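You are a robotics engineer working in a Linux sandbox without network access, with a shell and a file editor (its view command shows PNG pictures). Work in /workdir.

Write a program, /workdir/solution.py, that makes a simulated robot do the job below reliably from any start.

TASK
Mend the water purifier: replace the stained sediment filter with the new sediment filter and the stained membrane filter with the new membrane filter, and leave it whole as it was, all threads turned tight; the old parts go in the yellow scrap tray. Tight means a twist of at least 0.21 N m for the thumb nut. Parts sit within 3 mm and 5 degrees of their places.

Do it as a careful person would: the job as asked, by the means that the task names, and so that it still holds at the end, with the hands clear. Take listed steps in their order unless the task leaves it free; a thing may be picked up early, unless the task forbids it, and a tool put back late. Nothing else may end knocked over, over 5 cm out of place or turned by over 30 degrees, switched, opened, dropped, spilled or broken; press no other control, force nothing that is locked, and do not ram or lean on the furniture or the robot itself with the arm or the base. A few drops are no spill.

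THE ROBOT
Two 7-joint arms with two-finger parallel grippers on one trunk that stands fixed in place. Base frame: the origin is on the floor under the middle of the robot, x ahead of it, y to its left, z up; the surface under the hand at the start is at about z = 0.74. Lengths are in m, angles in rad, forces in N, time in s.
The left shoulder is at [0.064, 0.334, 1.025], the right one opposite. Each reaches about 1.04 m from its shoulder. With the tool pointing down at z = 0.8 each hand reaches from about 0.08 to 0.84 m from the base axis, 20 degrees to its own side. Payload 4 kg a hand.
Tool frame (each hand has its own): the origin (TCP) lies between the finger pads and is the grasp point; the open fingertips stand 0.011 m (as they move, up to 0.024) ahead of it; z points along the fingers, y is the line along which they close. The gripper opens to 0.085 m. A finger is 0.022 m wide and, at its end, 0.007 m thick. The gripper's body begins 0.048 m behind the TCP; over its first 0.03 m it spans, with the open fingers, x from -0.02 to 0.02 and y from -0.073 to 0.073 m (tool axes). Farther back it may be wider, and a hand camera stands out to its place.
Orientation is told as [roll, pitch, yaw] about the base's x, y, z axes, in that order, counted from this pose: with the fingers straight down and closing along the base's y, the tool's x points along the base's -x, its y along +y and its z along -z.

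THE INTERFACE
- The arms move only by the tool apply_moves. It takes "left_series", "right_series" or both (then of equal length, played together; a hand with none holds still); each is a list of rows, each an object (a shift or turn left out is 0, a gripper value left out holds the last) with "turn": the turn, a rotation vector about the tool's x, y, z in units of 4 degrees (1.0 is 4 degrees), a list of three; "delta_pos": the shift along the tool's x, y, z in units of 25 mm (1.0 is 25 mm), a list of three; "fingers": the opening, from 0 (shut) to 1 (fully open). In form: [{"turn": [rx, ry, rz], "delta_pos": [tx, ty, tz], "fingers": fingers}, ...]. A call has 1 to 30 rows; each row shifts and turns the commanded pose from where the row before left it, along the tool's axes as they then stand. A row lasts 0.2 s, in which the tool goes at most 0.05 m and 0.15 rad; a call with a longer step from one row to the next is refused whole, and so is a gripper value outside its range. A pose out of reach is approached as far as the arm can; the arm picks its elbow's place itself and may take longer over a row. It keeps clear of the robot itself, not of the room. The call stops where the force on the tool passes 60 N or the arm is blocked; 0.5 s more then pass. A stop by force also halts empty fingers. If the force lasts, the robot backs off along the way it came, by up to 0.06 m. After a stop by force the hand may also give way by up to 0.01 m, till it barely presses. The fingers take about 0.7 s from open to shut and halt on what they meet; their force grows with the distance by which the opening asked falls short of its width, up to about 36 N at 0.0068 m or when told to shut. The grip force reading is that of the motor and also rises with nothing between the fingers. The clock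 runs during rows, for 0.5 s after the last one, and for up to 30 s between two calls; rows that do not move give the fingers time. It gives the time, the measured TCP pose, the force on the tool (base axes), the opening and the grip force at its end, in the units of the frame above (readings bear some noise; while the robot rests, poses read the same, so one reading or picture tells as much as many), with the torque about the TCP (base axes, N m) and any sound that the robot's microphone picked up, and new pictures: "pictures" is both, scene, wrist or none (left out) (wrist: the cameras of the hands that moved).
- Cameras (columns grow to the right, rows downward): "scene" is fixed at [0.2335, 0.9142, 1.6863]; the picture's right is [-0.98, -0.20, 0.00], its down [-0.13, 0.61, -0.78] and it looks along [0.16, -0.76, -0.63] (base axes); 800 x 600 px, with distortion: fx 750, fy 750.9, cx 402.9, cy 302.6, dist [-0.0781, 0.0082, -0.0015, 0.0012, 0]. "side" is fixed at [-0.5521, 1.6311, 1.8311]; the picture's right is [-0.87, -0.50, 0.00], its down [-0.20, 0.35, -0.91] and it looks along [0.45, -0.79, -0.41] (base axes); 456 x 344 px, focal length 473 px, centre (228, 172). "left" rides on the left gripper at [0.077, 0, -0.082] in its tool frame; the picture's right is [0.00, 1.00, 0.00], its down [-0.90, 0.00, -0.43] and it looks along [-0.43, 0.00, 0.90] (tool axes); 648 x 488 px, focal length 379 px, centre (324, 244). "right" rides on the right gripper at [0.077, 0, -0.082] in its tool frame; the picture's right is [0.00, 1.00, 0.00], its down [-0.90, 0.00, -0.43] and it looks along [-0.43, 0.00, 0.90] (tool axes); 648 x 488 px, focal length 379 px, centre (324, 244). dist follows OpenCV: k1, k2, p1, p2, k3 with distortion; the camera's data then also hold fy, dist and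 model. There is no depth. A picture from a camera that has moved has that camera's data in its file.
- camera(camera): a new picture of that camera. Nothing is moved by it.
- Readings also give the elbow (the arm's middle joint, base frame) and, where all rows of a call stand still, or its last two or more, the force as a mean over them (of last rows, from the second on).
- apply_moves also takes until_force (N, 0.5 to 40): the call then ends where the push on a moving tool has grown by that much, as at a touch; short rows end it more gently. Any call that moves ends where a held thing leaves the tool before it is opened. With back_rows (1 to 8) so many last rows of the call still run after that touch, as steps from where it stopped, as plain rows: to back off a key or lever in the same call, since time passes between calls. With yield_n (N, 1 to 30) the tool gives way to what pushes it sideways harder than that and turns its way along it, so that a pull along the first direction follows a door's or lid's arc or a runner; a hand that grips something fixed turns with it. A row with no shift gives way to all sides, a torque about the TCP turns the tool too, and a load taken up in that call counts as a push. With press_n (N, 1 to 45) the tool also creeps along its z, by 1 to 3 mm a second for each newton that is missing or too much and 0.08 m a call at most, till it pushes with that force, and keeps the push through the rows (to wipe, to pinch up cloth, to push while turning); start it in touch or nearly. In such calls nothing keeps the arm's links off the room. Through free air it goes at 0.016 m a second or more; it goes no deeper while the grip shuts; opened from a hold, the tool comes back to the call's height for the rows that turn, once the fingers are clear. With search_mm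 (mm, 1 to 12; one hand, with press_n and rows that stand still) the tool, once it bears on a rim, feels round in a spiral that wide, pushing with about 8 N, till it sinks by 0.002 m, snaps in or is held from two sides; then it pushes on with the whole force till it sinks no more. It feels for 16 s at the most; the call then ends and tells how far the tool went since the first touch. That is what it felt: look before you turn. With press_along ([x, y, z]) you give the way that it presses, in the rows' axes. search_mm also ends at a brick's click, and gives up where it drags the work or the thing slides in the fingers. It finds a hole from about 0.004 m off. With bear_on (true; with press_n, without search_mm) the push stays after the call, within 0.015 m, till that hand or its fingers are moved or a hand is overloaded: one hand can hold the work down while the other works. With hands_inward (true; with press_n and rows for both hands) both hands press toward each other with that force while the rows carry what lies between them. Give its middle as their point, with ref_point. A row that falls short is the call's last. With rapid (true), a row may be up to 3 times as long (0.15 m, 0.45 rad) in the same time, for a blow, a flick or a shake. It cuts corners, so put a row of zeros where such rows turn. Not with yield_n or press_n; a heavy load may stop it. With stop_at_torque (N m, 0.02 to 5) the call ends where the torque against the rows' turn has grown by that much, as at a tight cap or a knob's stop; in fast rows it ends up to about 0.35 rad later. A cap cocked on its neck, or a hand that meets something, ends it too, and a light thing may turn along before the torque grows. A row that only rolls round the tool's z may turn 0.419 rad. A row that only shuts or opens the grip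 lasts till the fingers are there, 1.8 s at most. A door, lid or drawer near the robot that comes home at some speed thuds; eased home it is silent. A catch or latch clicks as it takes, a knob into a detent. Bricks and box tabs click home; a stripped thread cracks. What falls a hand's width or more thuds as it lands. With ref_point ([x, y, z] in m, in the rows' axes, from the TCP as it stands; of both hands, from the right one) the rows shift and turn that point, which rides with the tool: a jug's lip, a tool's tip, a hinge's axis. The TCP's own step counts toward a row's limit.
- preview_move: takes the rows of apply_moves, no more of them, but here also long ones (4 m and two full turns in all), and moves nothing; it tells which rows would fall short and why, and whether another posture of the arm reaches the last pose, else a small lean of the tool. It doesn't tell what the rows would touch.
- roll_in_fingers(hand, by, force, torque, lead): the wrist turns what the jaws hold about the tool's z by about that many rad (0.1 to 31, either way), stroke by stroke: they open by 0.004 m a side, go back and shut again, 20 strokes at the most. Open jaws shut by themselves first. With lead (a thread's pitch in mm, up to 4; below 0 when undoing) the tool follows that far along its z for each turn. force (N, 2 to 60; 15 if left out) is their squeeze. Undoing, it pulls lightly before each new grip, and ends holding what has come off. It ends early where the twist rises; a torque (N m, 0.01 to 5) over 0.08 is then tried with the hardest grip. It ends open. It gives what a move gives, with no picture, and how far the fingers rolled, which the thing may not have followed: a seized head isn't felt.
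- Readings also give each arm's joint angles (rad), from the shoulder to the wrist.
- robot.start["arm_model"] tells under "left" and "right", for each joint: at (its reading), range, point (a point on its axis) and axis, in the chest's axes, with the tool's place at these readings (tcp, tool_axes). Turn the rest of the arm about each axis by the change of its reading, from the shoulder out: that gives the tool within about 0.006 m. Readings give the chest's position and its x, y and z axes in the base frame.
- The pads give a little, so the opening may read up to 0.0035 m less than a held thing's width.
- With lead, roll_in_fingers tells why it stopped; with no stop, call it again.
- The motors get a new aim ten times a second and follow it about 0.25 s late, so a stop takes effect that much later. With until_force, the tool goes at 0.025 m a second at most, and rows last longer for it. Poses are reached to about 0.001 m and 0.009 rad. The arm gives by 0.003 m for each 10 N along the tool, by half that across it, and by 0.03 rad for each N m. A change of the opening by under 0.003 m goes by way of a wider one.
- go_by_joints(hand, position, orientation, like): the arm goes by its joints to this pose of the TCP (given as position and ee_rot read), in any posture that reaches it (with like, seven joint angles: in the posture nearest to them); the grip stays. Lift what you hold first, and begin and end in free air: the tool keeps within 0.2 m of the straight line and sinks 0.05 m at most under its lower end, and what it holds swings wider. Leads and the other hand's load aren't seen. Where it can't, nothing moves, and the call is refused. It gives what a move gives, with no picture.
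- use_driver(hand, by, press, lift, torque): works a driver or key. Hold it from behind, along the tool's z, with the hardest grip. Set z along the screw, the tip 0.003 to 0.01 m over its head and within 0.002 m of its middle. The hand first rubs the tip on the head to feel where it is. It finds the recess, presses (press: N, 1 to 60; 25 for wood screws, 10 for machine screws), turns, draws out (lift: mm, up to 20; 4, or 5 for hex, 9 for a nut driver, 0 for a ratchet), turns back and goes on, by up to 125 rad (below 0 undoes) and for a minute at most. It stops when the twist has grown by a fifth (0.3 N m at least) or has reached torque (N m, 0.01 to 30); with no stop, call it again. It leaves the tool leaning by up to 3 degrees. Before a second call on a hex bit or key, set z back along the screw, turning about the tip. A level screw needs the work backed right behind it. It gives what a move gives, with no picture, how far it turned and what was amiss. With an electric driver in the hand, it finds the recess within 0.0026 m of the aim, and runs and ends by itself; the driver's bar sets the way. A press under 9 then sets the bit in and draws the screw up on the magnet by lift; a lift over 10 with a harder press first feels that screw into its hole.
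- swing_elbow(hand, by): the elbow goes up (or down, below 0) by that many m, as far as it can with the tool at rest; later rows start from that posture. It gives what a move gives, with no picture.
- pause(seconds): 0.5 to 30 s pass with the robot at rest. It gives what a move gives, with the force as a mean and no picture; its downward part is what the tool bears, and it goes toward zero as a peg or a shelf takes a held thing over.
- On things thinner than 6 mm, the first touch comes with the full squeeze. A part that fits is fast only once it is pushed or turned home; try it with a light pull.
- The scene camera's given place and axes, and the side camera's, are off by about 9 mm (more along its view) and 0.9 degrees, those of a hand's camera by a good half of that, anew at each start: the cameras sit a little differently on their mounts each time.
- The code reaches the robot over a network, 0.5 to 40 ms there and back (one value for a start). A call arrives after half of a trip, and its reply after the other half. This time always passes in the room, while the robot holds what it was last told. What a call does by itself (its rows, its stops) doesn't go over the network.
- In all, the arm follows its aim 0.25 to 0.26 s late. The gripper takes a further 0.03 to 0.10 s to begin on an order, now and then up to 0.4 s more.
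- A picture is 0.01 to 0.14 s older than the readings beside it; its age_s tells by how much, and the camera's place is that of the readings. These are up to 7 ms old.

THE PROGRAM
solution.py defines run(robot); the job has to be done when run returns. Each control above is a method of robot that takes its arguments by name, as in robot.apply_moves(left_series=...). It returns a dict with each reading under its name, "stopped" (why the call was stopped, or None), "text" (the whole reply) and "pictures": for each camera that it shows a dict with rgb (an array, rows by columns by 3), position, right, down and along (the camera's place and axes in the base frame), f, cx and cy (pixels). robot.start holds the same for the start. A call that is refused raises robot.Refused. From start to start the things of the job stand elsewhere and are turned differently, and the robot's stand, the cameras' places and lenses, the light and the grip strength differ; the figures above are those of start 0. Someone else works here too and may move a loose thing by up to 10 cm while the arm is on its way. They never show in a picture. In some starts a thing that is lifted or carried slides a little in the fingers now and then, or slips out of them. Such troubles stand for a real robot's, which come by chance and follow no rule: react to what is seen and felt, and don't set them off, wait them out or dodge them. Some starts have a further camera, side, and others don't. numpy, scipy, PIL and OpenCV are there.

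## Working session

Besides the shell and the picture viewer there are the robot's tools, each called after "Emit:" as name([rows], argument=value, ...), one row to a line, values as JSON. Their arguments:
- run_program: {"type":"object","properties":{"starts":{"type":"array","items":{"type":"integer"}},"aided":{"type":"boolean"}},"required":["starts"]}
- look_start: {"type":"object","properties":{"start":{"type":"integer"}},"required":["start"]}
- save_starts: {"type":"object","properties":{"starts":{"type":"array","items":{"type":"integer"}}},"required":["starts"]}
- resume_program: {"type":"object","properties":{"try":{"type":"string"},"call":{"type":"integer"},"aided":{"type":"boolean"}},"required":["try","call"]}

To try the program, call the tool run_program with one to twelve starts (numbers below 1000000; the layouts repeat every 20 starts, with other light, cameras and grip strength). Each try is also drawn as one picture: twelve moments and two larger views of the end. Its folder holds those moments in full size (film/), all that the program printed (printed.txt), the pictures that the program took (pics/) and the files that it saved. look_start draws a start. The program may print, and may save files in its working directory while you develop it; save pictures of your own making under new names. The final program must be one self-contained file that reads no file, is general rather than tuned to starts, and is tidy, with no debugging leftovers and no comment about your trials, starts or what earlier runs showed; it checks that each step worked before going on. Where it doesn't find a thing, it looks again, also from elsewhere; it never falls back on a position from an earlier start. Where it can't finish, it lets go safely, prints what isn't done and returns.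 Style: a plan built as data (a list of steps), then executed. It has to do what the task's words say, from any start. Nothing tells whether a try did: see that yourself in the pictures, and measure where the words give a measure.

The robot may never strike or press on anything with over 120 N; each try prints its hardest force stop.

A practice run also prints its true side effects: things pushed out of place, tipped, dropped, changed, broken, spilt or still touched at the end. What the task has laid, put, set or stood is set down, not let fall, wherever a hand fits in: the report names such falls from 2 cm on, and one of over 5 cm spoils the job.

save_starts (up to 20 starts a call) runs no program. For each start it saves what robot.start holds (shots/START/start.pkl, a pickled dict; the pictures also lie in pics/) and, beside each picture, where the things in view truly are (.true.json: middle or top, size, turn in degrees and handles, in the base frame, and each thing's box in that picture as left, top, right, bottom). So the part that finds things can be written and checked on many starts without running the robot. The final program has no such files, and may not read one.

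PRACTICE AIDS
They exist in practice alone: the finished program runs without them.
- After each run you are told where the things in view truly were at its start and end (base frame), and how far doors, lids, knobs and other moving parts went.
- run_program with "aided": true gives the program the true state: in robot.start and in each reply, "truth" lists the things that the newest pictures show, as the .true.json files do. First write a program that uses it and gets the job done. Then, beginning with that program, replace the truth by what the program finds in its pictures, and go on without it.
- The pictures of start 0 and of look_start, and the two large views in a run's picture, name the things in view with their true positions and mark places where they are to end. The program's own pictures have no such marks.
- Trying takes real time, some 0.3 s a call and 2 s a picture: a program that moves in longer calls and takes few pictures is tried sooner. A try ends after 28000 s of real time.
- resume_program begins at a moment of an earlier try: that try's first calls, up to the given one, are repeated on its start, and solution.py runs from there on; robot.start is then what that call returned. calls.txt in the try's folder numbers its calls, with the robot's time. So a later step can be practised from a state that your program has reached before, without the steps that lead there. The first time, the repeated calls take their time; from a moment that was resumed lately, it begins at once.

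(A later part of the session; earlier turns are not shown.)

```bash
cd /workdir && export OMP_NUM_THREADS=1; (python3 dev/t47.py 042_start9 'second nut' 238 241 244 | cut -c1-120 > /tmp/a.txt &  python3 dev/t47.py 041_start151 'first nut' 554 557 560 | cut -c1-120 > /tmp/b.txt; wait); cat /tmp/a.txt /tmp/b.txt; python3 -c "
import cv2,numpy as np
cv2.imwrite('pics/m1.png',np.vstack([cv2.imread('pics/m_042_start9.png'),cv2.imread('pics/m_041_start151.png')]))"; cat dev/t44.py
```

```text
[238, 241, 244, 247, 251, 254, 257, 260, 263, 266, 269, 272]
0 0.59 [ 497.3 -202.4  923.1] tilt 12 False [0.3 0.6 0.1]
0 0.34 [ 580.8 -330.3  748.8] tilt 0 False [  83.8 -127.3 -174.2]
0 0.36 [ 420.8 -292.5  782. ] tilt 13 False [ -76.2  -89.5 -141. ]
0 0.32 [385.8 -61.1 924.2] tilt 9 False [  55.8 -127.1   10.2]
0 0.55 [ 497.6 -201.1  923.6] tilt 12 False [0.6 1.9 0.6]
0 0.34 [409.3 -49.7 901.4] tilt 14 False [  79.3 -115.7  -12.6]
1 0.50 [ 496.4 -199.5  927.2] tilt 106 False [-0.6  3.5  4.2]
1 0.37 [420.1 -72.9 921. ] tilt 90 False [-76.9 130.1  -2. ]
2 0.53 [ 419.4 -292.4  788.2] tilt 168 False [ -77.6  -89.4 -134.8]
2 0.37 [426.8 -75.3 906.2] tilt 171 False [-70.2 127.7 -16.8]
2 0.35 [ 508.  -207.   914.5] tilt 157 False [11.  -4.  -8.5]
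False 0 [ 496.9 -206.2  945.2]
[545, 548, 551, 554, 557, 560, 564, 570, 573, 576, 579, 583]
0 0.44 [473.1  70.9 908.2] tilt 5 False 
0 0.67 [466.5  78.8 781.1] tilt 17 True 
1 0.52 [466.6  80.7 783.6] tilt 88 True 
1 0.52 [473.2  70.7 913.2] tilt 75 False 
2 0.60 [466.8  79.7 785.7] tilt 165 True 
True 0 [466.5  78.8 781.1]
# planned spots by the current code + random moves
exec(open('/workdir/dev/t40.py').read().split("runs=")[0])
src=open('/workdir/src/f_bench.py').read()
for a,b in zip(sys.argv[3::2],sys.argv[4::2]): assert a in src; src=src.replace(a,b)
exec(src)
runs={int(r.split('start')[1])%20:r.split('/')[-1] for r in sorted(glob.glob('/workdir/runs/03[26]_*'))}
BAD=[]; N=far=bad=tight=0; K=int(sys.argv[2]); NF=0; t0=time.time()
for r in list(runs.values())[int(sys.argv[1])%2::2]:
    B,arms=load(r,1); tb=B.table; tb.clutter[np.isinf(tb.clutter)]=.22; J=Job.__new__(Job); J.arms=arms; J.bench=B; plate=B.things['clamp plate']; arms[0].wall=tb.wall
    names=('first pipe','second pipe','first nut','second nut','clamp plate'); out=[]
    for n in names:
        t=B.things[n]; arm=J.arm_at(t,t.pose); t.holder=arm; arm.hold=t.kind.hold; t.local=np.linalg.inv(arm.hold.tool)
        taken=[Thing('room',[PLATE],None,B.free_spot(plate,arms[:1]))] if plate.holder is B.base else []
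        t.put(B.free_spot(t,[arm],taken))
    for u in ('sediment','membrane'):
        t=B.things[f'stained {u} filter']; t.holder=arms[0]; t.put(B.scrap_spot(t,arms[0]),B.tray); t=B.things[f'new {u} filter']; t.put(B.seat(t),B.base)
    for n in names[::-1]:
        t=B.things[n]; home=t.local; H=height_map(B.besides(t)); H=np.maximum(H,.045*(height_map([B.tray])>0)); H[:,YS<tb.wall-.015]=9; cache={}
        out.append('%.0f/%.0f'%(1000*min(.099,clearance(B,t,t.kind.hold,0,H,cache)),1000*min(.099,clearance(B,t,t.kind.hold,0,tb.clutter,{}))))
        for i in range(60):
            while True:
                a=rng.uniform(0,2*np.pi); t.local=shifted(home@level(0,0,0,rng.uniform(-.25,.25)),np.array([np.cos(a),np.sin(a),0])*rng.uniform(.025,.1)); M=height_map([t])>0
                if not (ndimage.binary_dilation(M)&((H>0)|~tb.top.any(1)[:,None])).any() and (tb.clutter[M]>0).mean()<.2: break
            NF+=1
            try: arm=J.arm_for(t,t.pose,B.seat(t)) or J.arm_at(t,t.pose,True)
            except Trouble as e: far+=1; continue
            if i>=K: continue
            c,turn,h=B.way_in(arm,t,t.kind.hold,B.seat(t)); g1=clearance(B,t,c,turn,H,cache); N+=1; bad+=g1<0; tight+=c is not t.kind.hold
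            if g1<0: BAD.append((r,{k:(x.holder and x.holder.name,x.local) for k,x in B.things.items()},n,arm.name)); print('  ',n,'chosen %.0f lean %.2f'%(g1*1e3,np.arccos(-c.tool[2,2])),'gap %.0f'%(1000*distance_to(H>0)[M].min()),t.pose[:2,3]*1000)
        t.holder,t.local=B.base,B.seats[n]
    print(r[-3:],*out,far,flush=True)
pickle.dump(BAD,open('/tmp/bad%s.pkl'%sys.argv[1],'wb')); print(N,'bad',bad,'tight',tight,'| far',far,'of',NF,'%.0fs'%(time.time()-t0))
```

View /workdir/pics/m1.png

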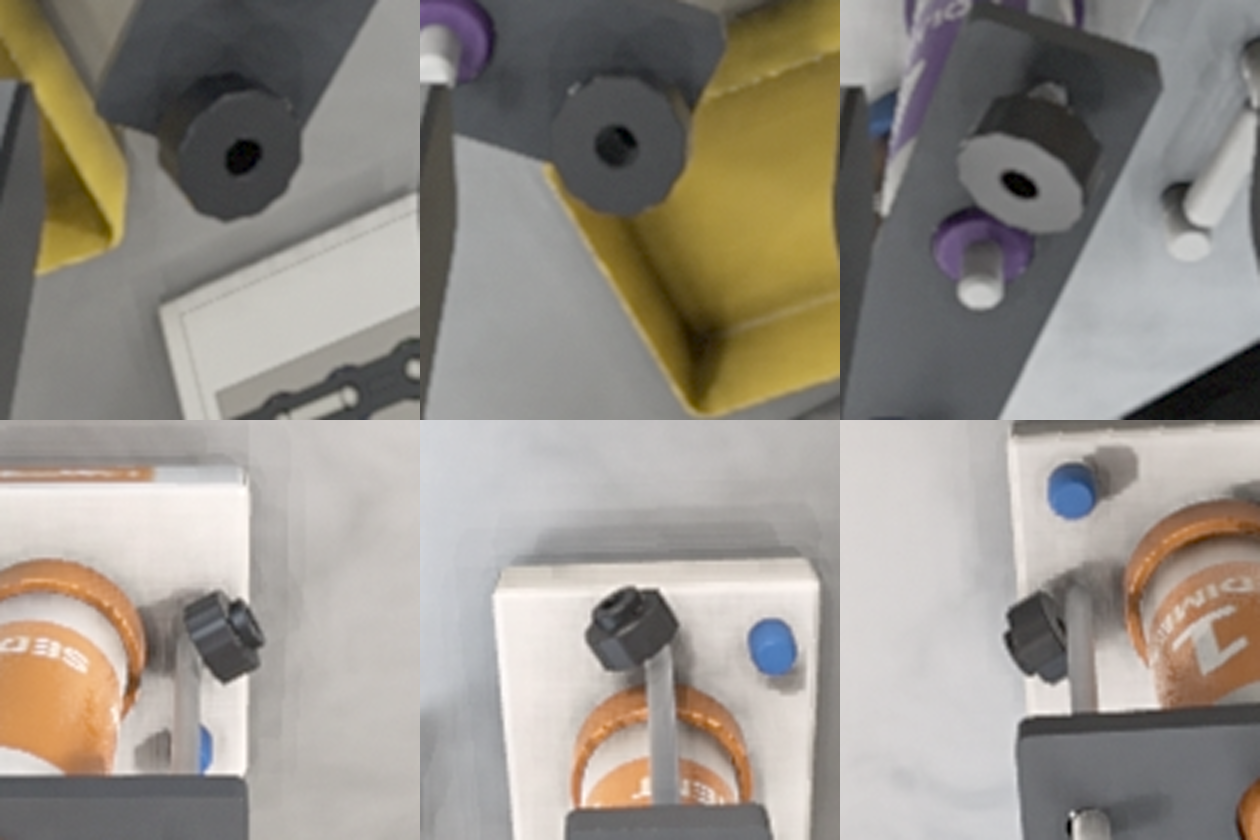

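```bash
cd /workdir && cat dev/ed.py && cat dev/t40.py | sed -n 1,25p | cut -c1-260
```

```text
def edit(p, *pairs):
    p='/workdir/'+p; s=open(p).read()
    for a,b in pairs:
        assert s.count(a)==1, (p,a,s.count(a))
        s=s.replace(a,b)
    open(p,'w').write(s)
def between(p,a,b,new):
    p='/workdir/'+p; s=open(p).read(); i=s.index(a); j=s.index(b,i); open(p,'w').write(s[:i]+new+s[j:])
# Monte Carlo: parts moved at random; clearance of a truer hand model with the plain and with the chosen hold
exec(open('/workdir/dev/t23.py').read().split("if __name__")[0])
rng=np.random.default_rng(int(sys.argv[1]))
def true_hand(o):
    p=o/2; T=[(0.023,lattice((-.011,0,.011),(-p-.007,-p,p,p+.007))),(-0.005,lattice((-.011,0,.011),(-p-.012,p+.012))),(-.022,lattice((-.015,.015),(-p-.033,p+.033))),(-.048,lattice((-.02,.02),(-.05-p/2,0,.05+p/2))),
       (-.065,np.r_[lattice((-.02,.02),(-.06-p/3,.06+p/3)),lattice((.06,.1),(-.02,0,.02))])]+[(z,ring(.055,16)) for z in (-.095,-.13,-.16,-.25)]
    return np.array([(*xy,z) for z,P in T for xy in P])
def clearance(B,t,hold,turn,H,cache):
    h=transform(t.pose@level(0,0,0,turn)@hold.tool,true_hand(hold.opening)); out=1
    levels=np.unique(H)
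    for p in h:
        k=np.searchsorted(levels,max(p[2]-TABLE,.001))
        if k>=len(levels): continue
        if k not in cache: cache[k]=distance_to(H>=levels[k])
        out=min(out,lookup(cache[k],p[None,:2],np.zeros((1,2)))[0])
    return out
runs=(sorted(glob.glob('/workdir/runs/032_*'))+sorted(glob.glob('/workdir/runs/027_*')))[int(sys.argv[1])%2::2]
N=bad0=bad1=tight=0
for r in runs:
    r=r.split('/')[-1]
    for k,n in ((9,'new sediment filter'),(11,'new membrane filter'),(12,'clamp plate'),(13,'second nut'),(14,'first nut'),(18,'second pipe'),(19,'first pipe')):
        try: B,arms=load(r,k)
        except FileNotFoundError: continue
        t=B.things[n]; tb=B.table; tb.clutter[np.isinf(tb.clutter)]=.22; J=Job.__new__(Job); J.arms=arms; J.bench=B; home=t.local
        if t.holder: continue
```

```bash
cd /workdir && ls && wc -l src/*.py && cat src/a_head.py src/b_models.py
```

```text
dev
pics
runs
shots
solution.py
src
src_v014
src_v022
src_v026
src_v031
src_v032
src_v035
src_v036
src_v040
start0
   95 src/a_head.py
  270 src/b_models.py
  166 src/c_vision.py
  124 src/d_find.py
  248 src/e_arm.py
  223 src/f_bench.py
  474 src/g_job.py
 1600 total
"""Mend the water purifier: replace its sediment filter and its membrane filter.

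The hand cameras find each thing by fitting a model of plain solids to the edges in
their pictures. The job itself is the list PLAN near the end of this file.
"""
from dataclasses import dataclass, field, replace

import cv2
import numpy as np
from scipy import ndimage
from scipy.optimize import least_squares
from scipy.spatial.transform import Rotation

TABLE = 0.74                               # height of the work surface
DOWN = np.diag([-1.0, 1.0, -1.0])          # tool axes at roll = pitch = yaw = 0


class Trouble(Exception):
    """Something that keeps a step from being done."""


# ---------------------------------------------------------------- frames

def frame(position=(0, 0, 0), turn=(0, 0, 0)):
    """A 4 x 4 frame from a position and a rotation vector."""
    out = np.eye(4)
    out[:3, :3] = Rotation.from_rotvec(turn).as_matrix()
    out[:3, 3] = position
    return out


def level(x, y, z, yaw=0.0):
    return frame((x, y, z), (0, 0, yaw))


def tool_down(x, y, z, yaw=0.0):
    """The pose of a tool that points down."""
    out = level(x, y, z, yaw)
    out[:3, :3] = out[:3, :3] @ DOWN
    return out


def slanted(point, back, roll=0.0, pitch=0.0):
    """The pose of a tool that aims at a point from so far back, turned from the vertical."""
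    return frame(point, (roll, pitch, 0)) @ tool_down(0, 0, back)


def plumb(tool):
    return tool_down(*tool[:3, 3], heading(tool))


def shifted(pose, by):
    return frame(by) @ pose


def at_height(pose, z):
    return shifted(pose, (0, 0, z - pose[2, 3]))


def transform(pose, points):
    return points @ pose[:3, :3].T + pose[:3, 3]


def turned(points, yaw):
    return points @ level(0, 0, 0, yaw)[:2, :2].T


def turn_between(a, b):
    """The rotation vector, in the base frame, that turns frame a into frame b."""
    return Rotation.from_matrix(b[:3, :3] @ a[:3, :3].T).as_rotvec()


def heading(pose):
    """The yaw of a thing or a tool, read from its y axis."""
    return np.arctan2(-pose[0, 1], pose[1, 1])


def wrap(angle, period=2 * np.pi):
    return (angle + period / 2) % period - period / 2


def apart(a, b):
    """The level distance between two frames."""
    return np.hypot(*(a[:2, 3] - b[:2, 3]))


def ring(radius, count=8, x=0.0):
    angles = np.arange(count) * 2 * np.pi / count
    return np.c_[x + radius * np.cos(angles), radius * np.sin(angles)]


def lattice(xs, ys):
    return np.array([(x, y) for x in xs for y in ys], float)


# ---------------------------------------------------------------- models

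PAINT = {'table': (0.62, 0.62, 0.62), 'white': (0.95, 0.95, 0.95), 'steel': (0.7, 0.7, 0.7),
         'slate': (0.27, 0.28, 0.3), 'black': (0.15, 0.15, 0.16), 'brown': (0.5, 0.32, 0.18),
         'orange': (0.85, 0.45, 0.15), 'green': (0.2, 0.58, 0.33), 'blue': (0.15, 0.42, 0.75),
         'purple': (0.45, 0.25, 0.58), 'yellow': (0.8, 0.71, 0.4), 'ochre': (0.46, 0.34, 0.1),
         'gloss': (1.2, 1.2, 1.2), 'unknown': (np.nan,) * 3}
HUES = {'orange': (24, 12), 'yellow': (48, 10), 'green': (145, 25), 'blue': (213, 16), 'purple': (275, 22)}


@dataclass
class Solid:
    """An upright cylinder (size: radius) or box (size: half lengths), with holes (x, radius)."""
    paint: str
    bottom: float
    top: float
    size: object
    at: tuple = (0.0, 0.0)
    holes: tuple = ()

    def hit(self, eye, rays):
        """How far each ray from the eye goes till it meets the solid, and how well lit it is there."""
        start = eye - (*self.at, 0)

        def slab(axis, low, high):
            return np.sort((np.array([[low], [high]]) - start[axis]) / rays[:, axis], axis=0)

        def tube(x, radius):
            offset = start[:2] - (x, 0)
            a, b = (rays[:, :2] ** 2).sum(1), rays[:, :2] @ offset
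            root = np.sqrt(b * b - a * (offset @ offset - radius ** 2))
            return np.array([-b - root, -b + root]) / a

        with np.errstate(all='ignore'):
            spans = [slab(2, self.bottom, self.top)]
            if np.isscalar(self.size):
                spans.append(tube(0, self.size))
            else:
                spans += [slab(axis, -half, half) for axis, half in enumerate(self.size)]
            near, far = np.max([s[0] for s in spans], 0), np.min([s[1] for s in spans], 0)
            light = np.ones(len(rays))
            for hole in self.holes:
                enter, leave = tube(*hole)
                within = (enter < near) & (near < leave)
                near[within], light[within] = leave[within], 0.6
            return np.where((near < far) & (near > 0), near, np.inf), light

    def contains(self, points):
        x, y, z = (points - (*self.at, 0)).T
        within = np.hypot(x, y) < self.size if np.isscalar(self.size) else (np.abs(np.c_[x, y]) < self.size).all(1)
        for at, radius in self.holes:
            within &= np.hypot(x - at, y) > radius
        return within & (self.bottom < z) & (z < self.top)

    def corners(self):
        """Points that span the solid."""
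        outline = ring(self.size, 12) if np.isscalar(self.size) else lattice((-1, 1), (-1, 1)) * self.size
        return np.array([(*xy, z) for xy in outline + self.at for z in (self.bottom, self.top)])

    def outline(self, eye, step):
        """Points, with their directions, on the lines that may show as edges from the eye."""
        rims, posts = [], []
        circles = list(self.holes)
        if np.isscalar(self.size):
            circles.append((0, self.size))
            away = eye[:2] - self.at
            if np.hypot(*away) > self.size:
                angles = np.arctan2(away[1], away[0]) + np.array([-1, 1]) * np.arccos(self.size / np.hypot(*away))
                posts = self.size * np.c_[np.cos(angles), np.sin(angles)]
        else:
            corners = np.array([(-1, -1), (1, -1), (1, 1), (-1, 1)]) * self.size
            for a, b in zip(corners, np.roll(corners, 1, 0)):
                length = np.hypot(*(b - a))
                along = np.arange(0.005, length - 0.0049, step)[:, None]
                rims.append((a + along * (b - a) / length, np.tile((b - a) / length, (len(along), 1))))
        for x, radius in circles:
            unit = ring(1, int(max(8, 2 * np.pi * radius / step)))
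            rims.append((radius * unit + (x, 0), unit[:, ::-1] * (-1, 1)))
        lines = [np.c_[xy, np.full(len(xy), z), way, np.zeros(len(xy))]
                 for xy, way in rims for z in (self.bottom, self.top)]
        lines += [[(*xy, z, 0, 0, 1)] for xy in posts for z in np.arange(self.bottom + step, self.top, 2 * step)]
        lines = np.concatenate(lines)
        return lines[:, :3] + (*self.at, 0), lines[:, 3:]


@dataclass(eq=False)
class Hold:
    """A way to hold a thing."""
    tool: np.ndarray            # the tool's pose in the thing's frame
    width: float                # the opening that reads while it is held
    opening: float              # the opening with which the hand comes and goes
    turns: tuple = (0, np.pi)   # turns of the tool about the vertical that serve as well
    topple: float = None        # of a hold that turns a fallen thing up: the rest of the turn, which it makes by itself
    slack: float = 0.009        # how far the thing may slide in the fingers, and still be told from one on a rim

    def leaning(self, roll, pitch):
        """The same hold for a tight place: less open, and leaning about the finger pads."""
        tool = self.tool @ frame((0, 0, 0.01), (roll, pitch, 0)) @ frame((0, 0, -0.01))
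        return replace(self, tool=shifted(tool, (0, 0, 0.008 * np.hypot(roll, pitch))),
                       opening=self.width + 0.007 + 0.007 * abs(roll))


@dataclass(eq=False)
class Kind:
    """A kind of thing as it stands or lies, in a level frame on the surface under it."""
    solids: list
    marks: list                 # (look, height, points) for the coarse search; '-' negates a look
    period: float               # the turn after which it looks the same; 0 if it is round
    hold: Hold = None
    slant: Hold = None          # of a fallen thing: the hold that turns it up
    body: np.ndarray = field(default_factory=frame)     # the frame of the solids
    faint: bool = False         # whether it may look darker than the table as well as lighter

    @property
    def top(self):
        return max(solid.top for solid in self.solids)

    def corners(self):
        return transform(self.body, np.concatenate([solid.corners() for solid in self.solids]))


YAWS = np.radians(np.arange(0, 360, 15))
QUARTER = np.pi / 2


def filter_kinds(colour, body):
    """A filter standing, and lying."""
    solids = [Solid(body, 0, 0.1243, 0.0252), Solid(colour if body == 'white' else body, 0.0425, 0.1185, 0.0256),
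              Solid(colour, 0.12, 0.137, 0.0118), Solid(body, 0.13, 0.152, 0.005)]
    shell, label = ('white', colour) if body == 'white' else ('orange', 'orange')
    standing = Kind(solids, [(colour, 0.137, ring(0.0085)), (shell, 0.124, ring(0.02)), (label, 0.08, ring(0.008))],
                    0, Hold(tool_down(0, 0, 0.11), 0.049, 0.08, YAWS, slack=0.015))
    lying = Kind(solids, [(colour, 0.026, lattice((0.06, 0.064), (-0.005, 0.005))),
                          (label, 0.026, lattice((-0.02, 0, 0.02, 0.035), (-0.017, 0, 0.017))),
                          (shell, 0.026, lattice((-0.06, -0.045), (-0.017, 0, 0.017))),
                          ('-' + label, 0.026, lattice((-0.02, 0.03), (-0.04, 0.04)))],
                 2 * np.pi, Hold(tool_down(0, 0, 0.029), 0.049, 0.08),
                 Hold(slanted((0.027, 0, 0.03), 0, pitch=0.75), 0.049, 0.08, (0,), 0.0),
                 frame((-0.07, 0, 0.0256), (0, QUARTER, 0)))
    return standing, lying


def walls(paint, top, x, y, thickness):
    half = thickness / 2
    return [wall for side in (-1, 1) for wall in (Solid(paint, 0, top, (half, y), (side * (x - half), 0)),
                                                  Solid(paint, 0, top, (x, half), (0, side * (y - half))))]


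SLOTS = {'orange': -0.114, 'green': -0.038, 'blue': 0.038, 'purple': 0.114}
STUD = 0.16
BASE = Kind([Solid('white', 0, 0.031, (0.1793, 0.0544))]
            + [Solid(colour, 0.03, 0.048, 0.031, (x, 0), ((0, 0.026),)) for colour, x in SLOTS.items()]
            + [Solid('steel', 0.03, 0.178, 0.004, (x, 0)) for x in (-STUD, STUD)]
            + [Solid('blue', 0.03, 0.042, 0.0076, (x, 0.038)) for x in (-STUD, STUD)],
            [(colour, 0.045, ring(0.028, x=x)) for colour, x in SLOTS.items()], 2 * np.pi)
TRAY = Kind([Solid('ochre', 0, 0.004, (0.072, 0.097)), *walls('ochre', 0.0445, 0.073, 0.098, 0.001),
             *walls('yellow', 0.045, 0.075, 0.1, 0.003)],
            [('yellow', 0.045, lattice((-0.065, 0, 0.065), (-0.09, -0.03, 0.03, 0.09))),
             ('-yellow', 0.045, lattice((-0.09, 0.09), (-0.08, 0, 0.08))),
             ('-yellow', 0.045, lattice((-0.055, 0, 0.055), (-0.115, 0.115)))], np.pi)
HOLES = tuple((x, 0.0122) for x in SLOTS.values()) + ((-STUD, 0.0048), (STUD, 0.0048))
PLATE = Kind([Solid('slate', 0, 0.01, (0.1752, 0.024), holes=HOLES), Solid('slate', 0.01, 0.034, (0.017, 0.006)),
              Solid('unknown', 0, 0.0001, (0.17, 0.013))],
             [('dark', 0.01, lattice(np.linspace(-0.165, 0.165, 12), (-0.017, 0.017))),
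              ('-dark', 0.01, lattice(np.linspace(-0.15, 0.15, 6), (-0.034, 0.034))),
              ('-dark', 0.01, lattice((-0.187, 0.187), (-0.012, 0.012)))],
             np.pi, Hold(tool_down(0, 0, 0.038), 0.012, 0.036))
PLATE_TIPPED = Kind(PLATE.solids, [(look, 0.025, points * (1, 0.75)) for look, _, points in PLATE.marks], 2 * np.pi,
                    Hold(slanted((0, 0.0112, 0.0318), 0.024, roll=-0.644), 0.01, 0.028, (0,), 0.7),
                    body=frame((0, 0, 0.0252), (-2.214, 0, 0)))


def nut_marks(z):
    return [('dark', z, ring(0.008)), ('-dark', z, ring(0.025, 12))]


NUT = Kind([Solid('black', 0, 0.006, 0.009), Solid('black', 0.006, 0.0175, 0.0147)], nut_marks(0.0175),
           0, Hold(tool_down(0, 0, 0.028), 0.028, 0.044, YAWS))
NUT_SLANT = Hold(slanted((0, 0, 0.015), 0.0175, pitch=0.96), 0.028, 0.044, (0,), 0.0)
NUT_ON_EDGE = Kind(NUT.solids, nut_marks(0.0145), 2 * np.pi, Hold(tool_down(0, 0, 0.027), 0.028, 0.044), NUT_SLANT,
                   frame((-0.012, 0, 0.0145), (0, QUARTER, 0)))
NUT_UPSIDE_DOWN = replace(NUT, marks=nut_marks(0.0115), hold=replace(NUT.hold, tool=tool_down(0, 0, 0.0255)),
                          slant=NUT_SLANT, body=frame((0, 0, 0.0175), (0, np.pi, 0)))


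def pipe_marks(z):
    return [('pale', z, lattice(np.linspace(-0.04, 0.04, 9), (0,))),
            ('-pale', z, lattice(np.linspace(-0.02, 0.02, 4), (-0.014, 0.014))),
            ('-pale', z, lattice((-0.056, 0.056), (0,)))]


PIPE = Kind([Solid('white', 0.02, 0.0265, (0.038, 0.007)), Solid('white', 0.0155, 0.0285, (0.038, 0.004))]
            + [Solid(*part, (x, 0)) for x in (-0.038, 0.038)
               for part in (('blue', 0, 0.0022, 0.0098), ('white', 0.001, 0.029, 0.0095),
                            ('gloss', 0.0289, 0.0291, 0.0085))],
            pipe_marks(0.029), np.pi, Hold(tool_down(0, 0, 0.03), 0.0136, 0.04), faint=True)
PIPE_FALLEN = Hold(tool_down(0, 0, 0.027), 0.0136, 0.032)
PIPE_ON_SIDE = Kind(PIPE.solids, pipe_marks(0.013) + [('pale', 0.016, lattice((-0.038, 0.038), (-0.015, -0.008)))],
                    2 * np.pi, PIPE_FALLEN, replace(PIPE_FALLEN, turns=(0,), topple=0.44),
                    frame((0, -0.022, 0.0096), (-QUARTER, 0, 0)), faint=True)
PIPE_MOUTHS = [Solid(paint, -depth, 0, radius, (x, 0)) for x in (-0.038, 0.038)
               for paint, depth, radius in (('white', 0.001, 0.0095), ('black', 0.0011, 0.005))]
PIPE_UPSIDE_DOWN = Kind(PIPE.solids + PIPE_MOUTHS, pipe_marks(0.012) + [('dark', 0.03, lattice((-0.038, 0.038), (0,)))],
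                        np.pi, PIPE_FALLEN, replace(PIPE_FALLEN, turns=(0,), topple=0.55),
                        frame((0, 0, 0.029), (np.pi, 0, 0)), faint=True)
NUTS = NUT, NUT_ON_EDGE, NUT_UPSIDE_DOWN
PIPES = PIPE, PIPE_ON_SIDE, PIPE_UPSIDE_DOWN


class Thing:
    """A thing and where it is: loose (holder None), in another thing, or in a hand.

    Its kinds are the ways in which it may rest: upright, and then each a turn farther from that.
    """

    def __init__(self, name, kinds, holder=None, local=None):
        self.name, self.kinds, self.kind, self.holder = name, kinds, kinds[0], holder
        self.local, self.lost = (frame(), True) if local is None else (local, False)

    @property
    def pose(self):
        return self.local if self.holder is None else self.holder.pose @ self.local

    @property
    def body(self):
        return self.pose @ self.kind.body

    @property
    def middle(self):
        return transform(self.body, np.array([0, 0, self.kind.top / 2]))

    @property
    def hang(self):
        """How far below the TCP it reaches when it is carried."""
        return self.kinds[0].hold.tool[2, 3]

    def put(self, pose, holder=None):
        self.holder = holder
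        self.local = pose if holder is None else np.linalg.inv(holder.pose) @ pose

    def lose(self):
        self.put(self.pose)
        self.lost = True

    def turn_up(self, topple):
        """Count it as of the next kind toward upright, and as having toppled that way about its x axis."""
        before, self.kind = self.kind, self.kinds[self.kinds.index(self.kind) - 1]
        middle = frame((0, 0, self.kind.top / 2))
        self.local = self.local @ before.body @ middle @ frame(turn=(topple, 0, 0))
        self.local = self.local @ np.linalg.inv(self.kind.body @ middle)


def finger_solids(opening):
    """The fingers in the tool frame, a little too large."""
    inner = opening / 2
    return [solid for side in (-1, 1) for solid in (
        Solid('unknown', -0.03, 0.026, (0.012, 0.009), (0, side * (inner + 0.008))),
        Solid('unknown', -0.06, -0.008, (0.021, 0.04), (0, side * (inner + 0.04))))]


def hand_points(opening):
    """Points that cover the hand, the space between its fingers, its camera and the wrist, in the tool frame."""
    pad, sheet = opening / 2, lattice((-1, 0, 1), np.linspace(-1, 1, 7))
    tiers = [(FINGERTIP, sheet * (0.011, pad + 0.011)), (-0.004, sheet * (0.012, pad + 0.014)),
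             (-0.02, sheet * (0.016, pad + 0.035)), (-0.045, sheet * (0.02, pad / 3 + 0.06)),
             (-0.055, np.r_[ring(0.055, 12), lattice((0.08, 0.11), (-0.03, 0, 0.03))])]
    tiers += [(z, ring(0.056 if z > -0.25 else 0.065, 16)) for z in np.arange(-0.08, -0.36, -0.03)]
    return np.array([(*xy, z) for z, points in tiers for xy in points])
```

```bash
cd /workdir && cat src/c_vision.py src/d_find.py
```

```text
# ---------------------------------------------------------------- vision

class View:
    """A hand camera's picture, with its colour cast and brightness evened out."""

    def __init__(self, picture, arm):
        rgb = cv2.GaussianBlur(picture['rgb'].astype(np.float32), (0, 0), 0.8)
        sample = rgb[:320:4, ::4].reshape(-1, 3)
        bright = sample.mean(1)
        grey = (np.ptp(sample, axis=1) < 0.25 * bright) & (bright > 0.5 * np.percentile(bright, 90)) & (bright < 245)
        self.image = rgb * (0.62 / np.median(sample[grey] if grey.any() else sample + 1, axis=0))
        self.told = frame(picture['position'])
        self.told[:3, :3] = np.c_[picture['right'], picture['down'], picture['along']]
        self.focal, self.centre = picture['f'], np.array([picture['cx'], picture['cy']]) - 0.5
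        self.arm = arm
        self.hand = [(arm.pose, finger_solids(arm.opening))]
        if arm.held:
            self.hand.append((arm.held.body, arm.held.kind.solids))

    @property
    def pose(self):
        return self.told @ self.arm.mount

    def project(self, points, pose=None):
        local = transform(np.linalg.inv(self.pose if pose is None else pose), points)
        return self.focal * local[..., :2] / np.maximum(local[..., 2:], 1e-3) + self.centre

    def inside(self, pixels, border=3):
        return ((pixels >= border) & (pixels <= np.array(self.image.shape[1::-1]) - 1 - border)).all(-1)

    def colours(self, pixels):
        return cv2.remap(self.image, pixels.astype(np.float32), None, cv2.INTER_LINEAR, borderMode=cv2.BORDER_REPLICATE)

    def cast(self, pixels, things):
        """For each pixel: at what depth it shows one of the things or the hand, and what paint it shows."""
        rays = np.c_[(pixels - self.centre) / self.focal, np.ones(len(pixels))]
        depth, paint = np.full(len(rays), np.inf), np.tile(PAINT['table'], (len(rays), 1))
        for body, solids in [(thing.body, thing.kind.solids) for thing in things] + self.hand:
            camera = np.linalg.inv(body) @ self.pose
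            ways = rays @ camera[:3, :3].T
            for solid in solids:
                reach, light = solid.hit(camera[:3, 3], ways)
                nearer = reach < depth
                depth[nearer], paint[nearer] = reach[nearer], np.outer(light[nearer], PAINT[solid.paint])
        return depth, paint

    def shows(self, thing, scene):
        """Whether a thing ought to be in plain sight."""
        pixels = self.project(transform(thing.body, np.array([(0, 0, 0), (0, 0, thing.kind.top)])))
        return (self.inside(pixels, 40).all() and np.linalg.norm((self.pose - thing.pose)[:3, 3]) < 0.45
                and len(self.expected_edges([thing], scene)[0]) > 30)

    def steps(self, pixels, gaps, things):
        """The steps in colour that the things make across these pixels, and which of them are plain to see."""
        ahead, behind = np.split(self.cast(np.concatenate([pixels + gaps, pixels - gaps]), things)[1], 2)
        return ahead - behind, np.nan_to_num(np.linalg.norm(ahead - behind, axis=1)) > 0.15

    def expected_edges(self, group, scene):
        """The visible edges of a group of things: points, normals in the picture, and steps in colour."""
        points, ways = [], []
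        for thing in group:
            body = thing.body
            eye = transform(np.linalg.inv(body), self.pose[:3, 3])
            for solid in thing.kind.solids:
                step = 5 * np.linalg.norm(eye - (*solid.at, solid.top)) / self.focal
                point, way = solid.outline(eye, step)
                points.append(transform(body, point))
                ways.append(way @ body[:3, :3].T)
        points, ways = np.concatenate(points), np.concatenate(ways)
        pixels = self.project(points)
        normals = (self.project(points + 1e-5 * ways) - pixels)[:, ::-1] * (1, -1)
        normals /= np.linalg.norm(normals, axis=1, keepdims=True) + 1e-12
        things = group + [thing for thing in scene if thing not in group]
        keep = np.flatnonzero(self.inside(pixels))
        for gap in (0.03, 2.0):
            steps, shows = self.steps(pixels[keep], gap * normals[keep], things)
            keep, steps = keep[shows], steps[shows]
        return points[keep], normals[keep], steps

    def found_edges(self, points, normals, steps, reach, faint):
        """Where, along its normal, each expected edge shows in the picture, and how clearly (1 is plain)."""
        pixels = self.project(points)
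        offsets = np.arange(-reach - 1.5, reach + 1.6, 0.5)
        lines = pixels[:, None] + offsets[:, None] * normals[:, None]
        across = normals[:, None, ::-1] * (1, -1)
        profile = sum(self.colours(lines + side * across) for side in (-1.5, 0, 1.5)) / 3
        signal = (profile * steps[:, None]).sum(2) / (steps ** 2).sum(1, keepdims=True)
        slope = (signal[:, 3:] - signal[:, :-3]) / 1.5
        if faint:
            slope = np.maximum(slope, -0.5 * slope)
        offsets = offsets[:-3] + 0.75
        peak = np.zeros(slope.shape, bool)
        peak[:, 1:-1] = (slope[:, 1:-1] >= slope[:, 2:]) & (slope[:, 1:-1] > slope[:, :-2])
        merit = np.where(peak, np.clip(slope, 0, 0.3) * (1 - 0.5 * (offsets / (reach + 1)) ** 2), 0)
        rows, best = np.arange(len(points)), merit.argmax(1).clip(1, len(offsets) - 2)
        before, top, after = (slope[rows, best + k] for k in (-1, 0, 1))
        shift = offsets[best] + 0.25 * np.clip((before - after) / np.minimum(before - 2 * top + after, -1e-6), -2, 2)
        clear = np.where(peak[rows, best], np.clip((top - 0.02) / 0.08, 0, 3), 0)
        return pixels + shift[:, None] * normals, clear

    def plans(self, grid, heights, things=()):
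        """The picture laid onto a grid at each of the heights, and what the hand and the things leave in sight."""
        coarse = lattice(*(np.arange(0, size, 4) for size in self.image.shape[:2]))[:, ::-1]
        depths = self.cast(coarse, things)[0].reshape(-1, (self.image.shape[1] + 3) // 4)
        for z in heights:
            points = np.dstack([grid, np.full(grid.shape[:2], z)])
            pixels = self.project(points)
            seen = self.inside(pixels)
            columns, rows = (pixels[seen] / 4).astype(int).T
            seen[seen] = depths[rows, columns] > (points[seen] - self.pose[:3, 3]) @ self.pose[:3, 2] - 0.01
            yield self.colours(pixels), seen


ON_TABLE = (0.02, 0.02, 1e-6, 1e-6, 1e-6, 0.3)
PROPPED = (0.02, 0.02, 0.01, 0.1, 0.1, 0.3)
FIXED = (1e-6,) * 6
MOUNT_PLAY = (0.005,) * 3 + (0.01,) * 3


def fit(thing, views, scene, play=ON_TABLE, calibrate=False, reaches=(14, 7, 3, 2)):
    """Move a thing, with all that it holds, onto its edges in the views.

    play is how freely it may shift and turn along its own axes. With calibrate, the
    camera's place on the hand is fitted too. Gives the share of the expected edges that
    were found, along whichever of its x and y axes they tell less about.
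    """
    group = [thing] + [other for other in scene if other.holder is thing]
    arm = views[0].arm
    scale = np.r_[play, MOUNT_PLAY if calibrate else []]
    scale[5] *= thing.kind.period > 0
    support = 0.0
    for reach in reaches:
        matches = []
        for view in views:
            points, normals, steps = view.expected_edges(group, scene)
            if len(points):
                pixels, clear = view.found_edges(points, normals, steps, reach, thing.kind.faint)
                strength = np.minimum(np.linalg.norm(steps, axis=1), 0.8)
                matches.append((view, transform(np.linalg.inv(thing.pose), points), normals, pixels, clear, strength))
        if sum(len(match[1]) for match in matches) < 20:
            return 0.0
        clear, strength = (np.concatenate([match[k] for match in matches]) for k in (4, 5))

        def misses(x):
            step = x * scale
            pose = thing.pose @ frame(step[:3], step[3:6])
            mount = frame(step[6:9], step[9:]) if calibrate else np.eye(4)
            return np.concatenate([(view.project(transform(pose, points), view.pose @ mount) - pixels) * normals
                                   for view, points, normals, pixels, _, _ in matches]).sum(1)

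        x = np.zeros(len(scale))
        miss = misses(x)
        slopes = np.array([(misses(0.01 * unit) - miss) / 0.01 for unit in np.eye(len(x))]).T
        for width in np.geomspace(reach, max(0.7, reach / 6), 8):
            weight = clear * strength / (1 + ((miss + slopes @ x) / width) ** 2) ** 2
            x = -np.linalg.solve(slopes.T @ (weight[:, None] * slopes) + np.eye(len(x)), slopes.T @ (weight * miss))
        found = np.minimum(clear, 1) * (np.abs(misses(x)) < 1.5)
        telling = strength[:, None] * (slopes[:, :2] / np.abs(slopes[:, :2]).max(0)) ** 2
        support = (found @ telling / np.maximum(telling.sum(0), 3)).min()
        step = x * scale
        thing.local = thing.local @ frame(step[:3], step[3:6])
        if calibrate:
            arm.mount = arm.mount @ frame(step[6:9], step[9:])
    return support


CELL = 0.003
XS, YS = np.arange(0.1, 0.9, CELL), np.arange(-0.7, 0.5, CELL)      # the grid laid over the table
GRID = lattice(XS, YS).reshape(len(XS), len(YS), 2)


def ramp(value, low, high):
    return np.clip((value - low) / (high - low), 0, 1)


def likeness(colours, look):
    """How much each cell of a plan picture has a look: a hue, 'white', or 'dark' or 'pale' against its surround."""
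    hue, saturation, value = cv2.split(cv2.cvtColor(colours, cv2.COLOR_RGB2HSV))
    if look == 'dark':
        return ramp(value / (cv2.GaussianBlur(value, (0, 0), 0.035 / CELL) + 0.01), 0.8, 0.5)
    if look == 'white':
        return ramp(value, 0.35, 0.55) * ramp(saturation, 0.3, 0.15)
    if look == 'pale':
        return ramp(value - cv2.GaussianBlur(value, (0, 0), 0.01 / CELL), 0, 0.07) * ramp(saturation, 0.3, 0.15)
    middle, spread = HUES[look]
    near = np.exp(-0.5 * (wrap(hue - middle, 360) / spread) ** 2)
    return near * ramp(saturation, 0.22, 0.42) * ramp(value, 0.08, 0.16)


def candidates(kind, parts, views, others, floor, allowed, count=4):
    """The poses on the allowed cells of a level floor at which a kind's marks, and its parts', agree with the views."""
    if not allowed.any():
        return []
    marks = [(look, round(floor + local[2, 3] + z, 3), turned(points, heading(local)) + local[:2, 3])
             for each, local in [(kind, frame())] + [(part.kind, part.local) for part in parts]
             for look, z, points in each.marks]
    heights = {mark[1] for mark in marks}
    plans = dict(zip(heights, zip(*(view.plans(GRID, heights, others) for view in views))))
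    size = max(np.hypot(*mark[2].T).max() for mark in marks)
    pad, maps = int(size / CELL) + 2, {}
    for look, z in {mark[:2] for mark in marks}:
        total, seen_by = 0.003, 0.01
        for colours, seen in plans[z]:
            like = likeness(colours, look.lstrip('-'))
            total, seen_by = total + seen * (1 - like if look[0] == '-' else like), seen_by + seen
        maps[look, z] = np.pad((total / seen_by).astype(np.float32), pad)
    stride = 2 if size > 0.1 else 1
    xs, ys = XS[::stride], YS[::stride]
    best, best_yaw = np.full((len(xs), len(ys)), -np.inf), np.zeros((len(xs), len(ys)))
    for yaw in np.arange(0, kind.period + 1e-6, 0.003 * (1 + stride) / size):
        score = 0
        for look, z, points in marks:
            cells = np.round(turned(points, yaw) / CELL).astype(int) + pad
            total = sum(maps[look, z][i:i + len(XS):stride, j:j + len(YS):stride] for i, j in cells)
            score = score + np.log(0.15 + total / len(cells))
        better = score > best
        best[better], best_yaw[better] = score[better], yaw
    best[~allowed[::stride, ::stride]] = -np.inf
    poses = []
    while len(poses) < count and best.max() > -np.inf:
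        i, j = np.unravel_index(best.argmax(), best.shape)
        poses.append(level(xs[i], ys[j], floor, best_yaw[i, j]))
        best[np.hypot(xs[:, None] - xs[i], ys - ys[j]) < 0.02] = -np.inf
    return poses


def height_map(things):
    """How high the things stand over each cell of the grid."""
    heights = np.zeros((len(XS), len(YS)), np.float32)
    for thing in things:
        for solid in thing.kind.solids:
            corners = transform(thing.body, solid.corners())
            cells = np.round((corners[:, 1::-1] - (YS[0], XS[0])) / CELL).astype(np.int32)
            cover = cv2.fillConvexPoly(np.zeros_like(heights), cv2.convexHull(cells), corners[:, 2].max() - TABLE)
            heights = np.maximum(heights, cover)
    return heights


def around(pose, radius):
    """The cells of the grid within some distance of a pose."""
    return np.hypot(XS[:, None] - pose[0, 3], YS - pose[1, 3]) < radius


def disc(radius):
    cells = int(radius / CELL)
    return np.hypot(*np.ogrid[-cells:cells + 1, -cells:cells + 1]) < cells + 0.5


def distance_to(cells):
    """The distance from each cell of the grid to the marked ones; below 0 within them."""
    return (ndimage.distance_transform_edt(~cells) - ndimage.distance_transform_edt(cells)) * CELL


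def lookup(grid, places, points):
    """The least value of a grid under a set of points, laid out at each of the places."""
    cells = np.round((places[:, None] + points - (XS[0], YS[0])) / CELL).astype(int)
    return grid[cells[..., 0].clip(0, len(XS) - 1), cells[..., 1].clip(0, len(YS) - 1)].min(1)


class Table:
    """Where the table is bare, and what stands on and around it besides the things of the job."""

    def __init__(self, views, scene):
        beside = distance_to(height_map(scene) > 0)
        self.bare = np.zeros(beside.shape, bool)
        steps = []
        for view in views:
            (colours, seen), = view.plans(GRID, [TABLE])
            _, saturation, value = cv2.split(cv2.cvtColor(colours, cv2.COLOR_RGB2HSV))
            step = np.abs(np.gradient(np.log(cv2.GaussianBlur(value, (0, 0), 0.7) + 0.05)))
            plain = seen & (saturation < 0.3) & (value > 0.25) & (np.hypot(*step) < 0.035) & (beside > 0)
            regions, _ = ndimage.label(ndimage.binary_opening(plain, disc(0.01)))
            touching = np.bincount(regions[beside < 0.025], minlength=regions.max() + 1) > 60
            self.bare |= touching[regions] & (regions > 0)
            steps.append(np.ma.array(step, mask=[~seen] * 2))
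        front, wall = (self.border(steps, beside < 0, axis) for axis in (0, 1))
        self.wall = YS[wall]
        self.top = (XS[:, None] > XS[front + 1]) & (YS > YS[wall + 1])
        self.bare = ndimage.binary_closing(self.bare, disc(0.007)) & self.top
        self.clutter = np.where(ndimage.binary_opening(~self.bare & (beside > 0.015), disc(0.007)), 0.22, 0.0)
        self.clutter[:front + 6] = 0.0

    @staticmethod
    def border(steps, taken, axis):
        """The first long straight edge before the things: the table's front (axis 0) or the wall's foot (1)."""
        lines = np.ma.array([np.ma.median(step[axis], axis=1 - axis) for step in steps]).mean(0).filled(1.0)
        first = np.flatnonzero(taken.any(1 - axis))[0]
        return max(np.flatnonzero(lines[:first] > 0.04), default=0)
```

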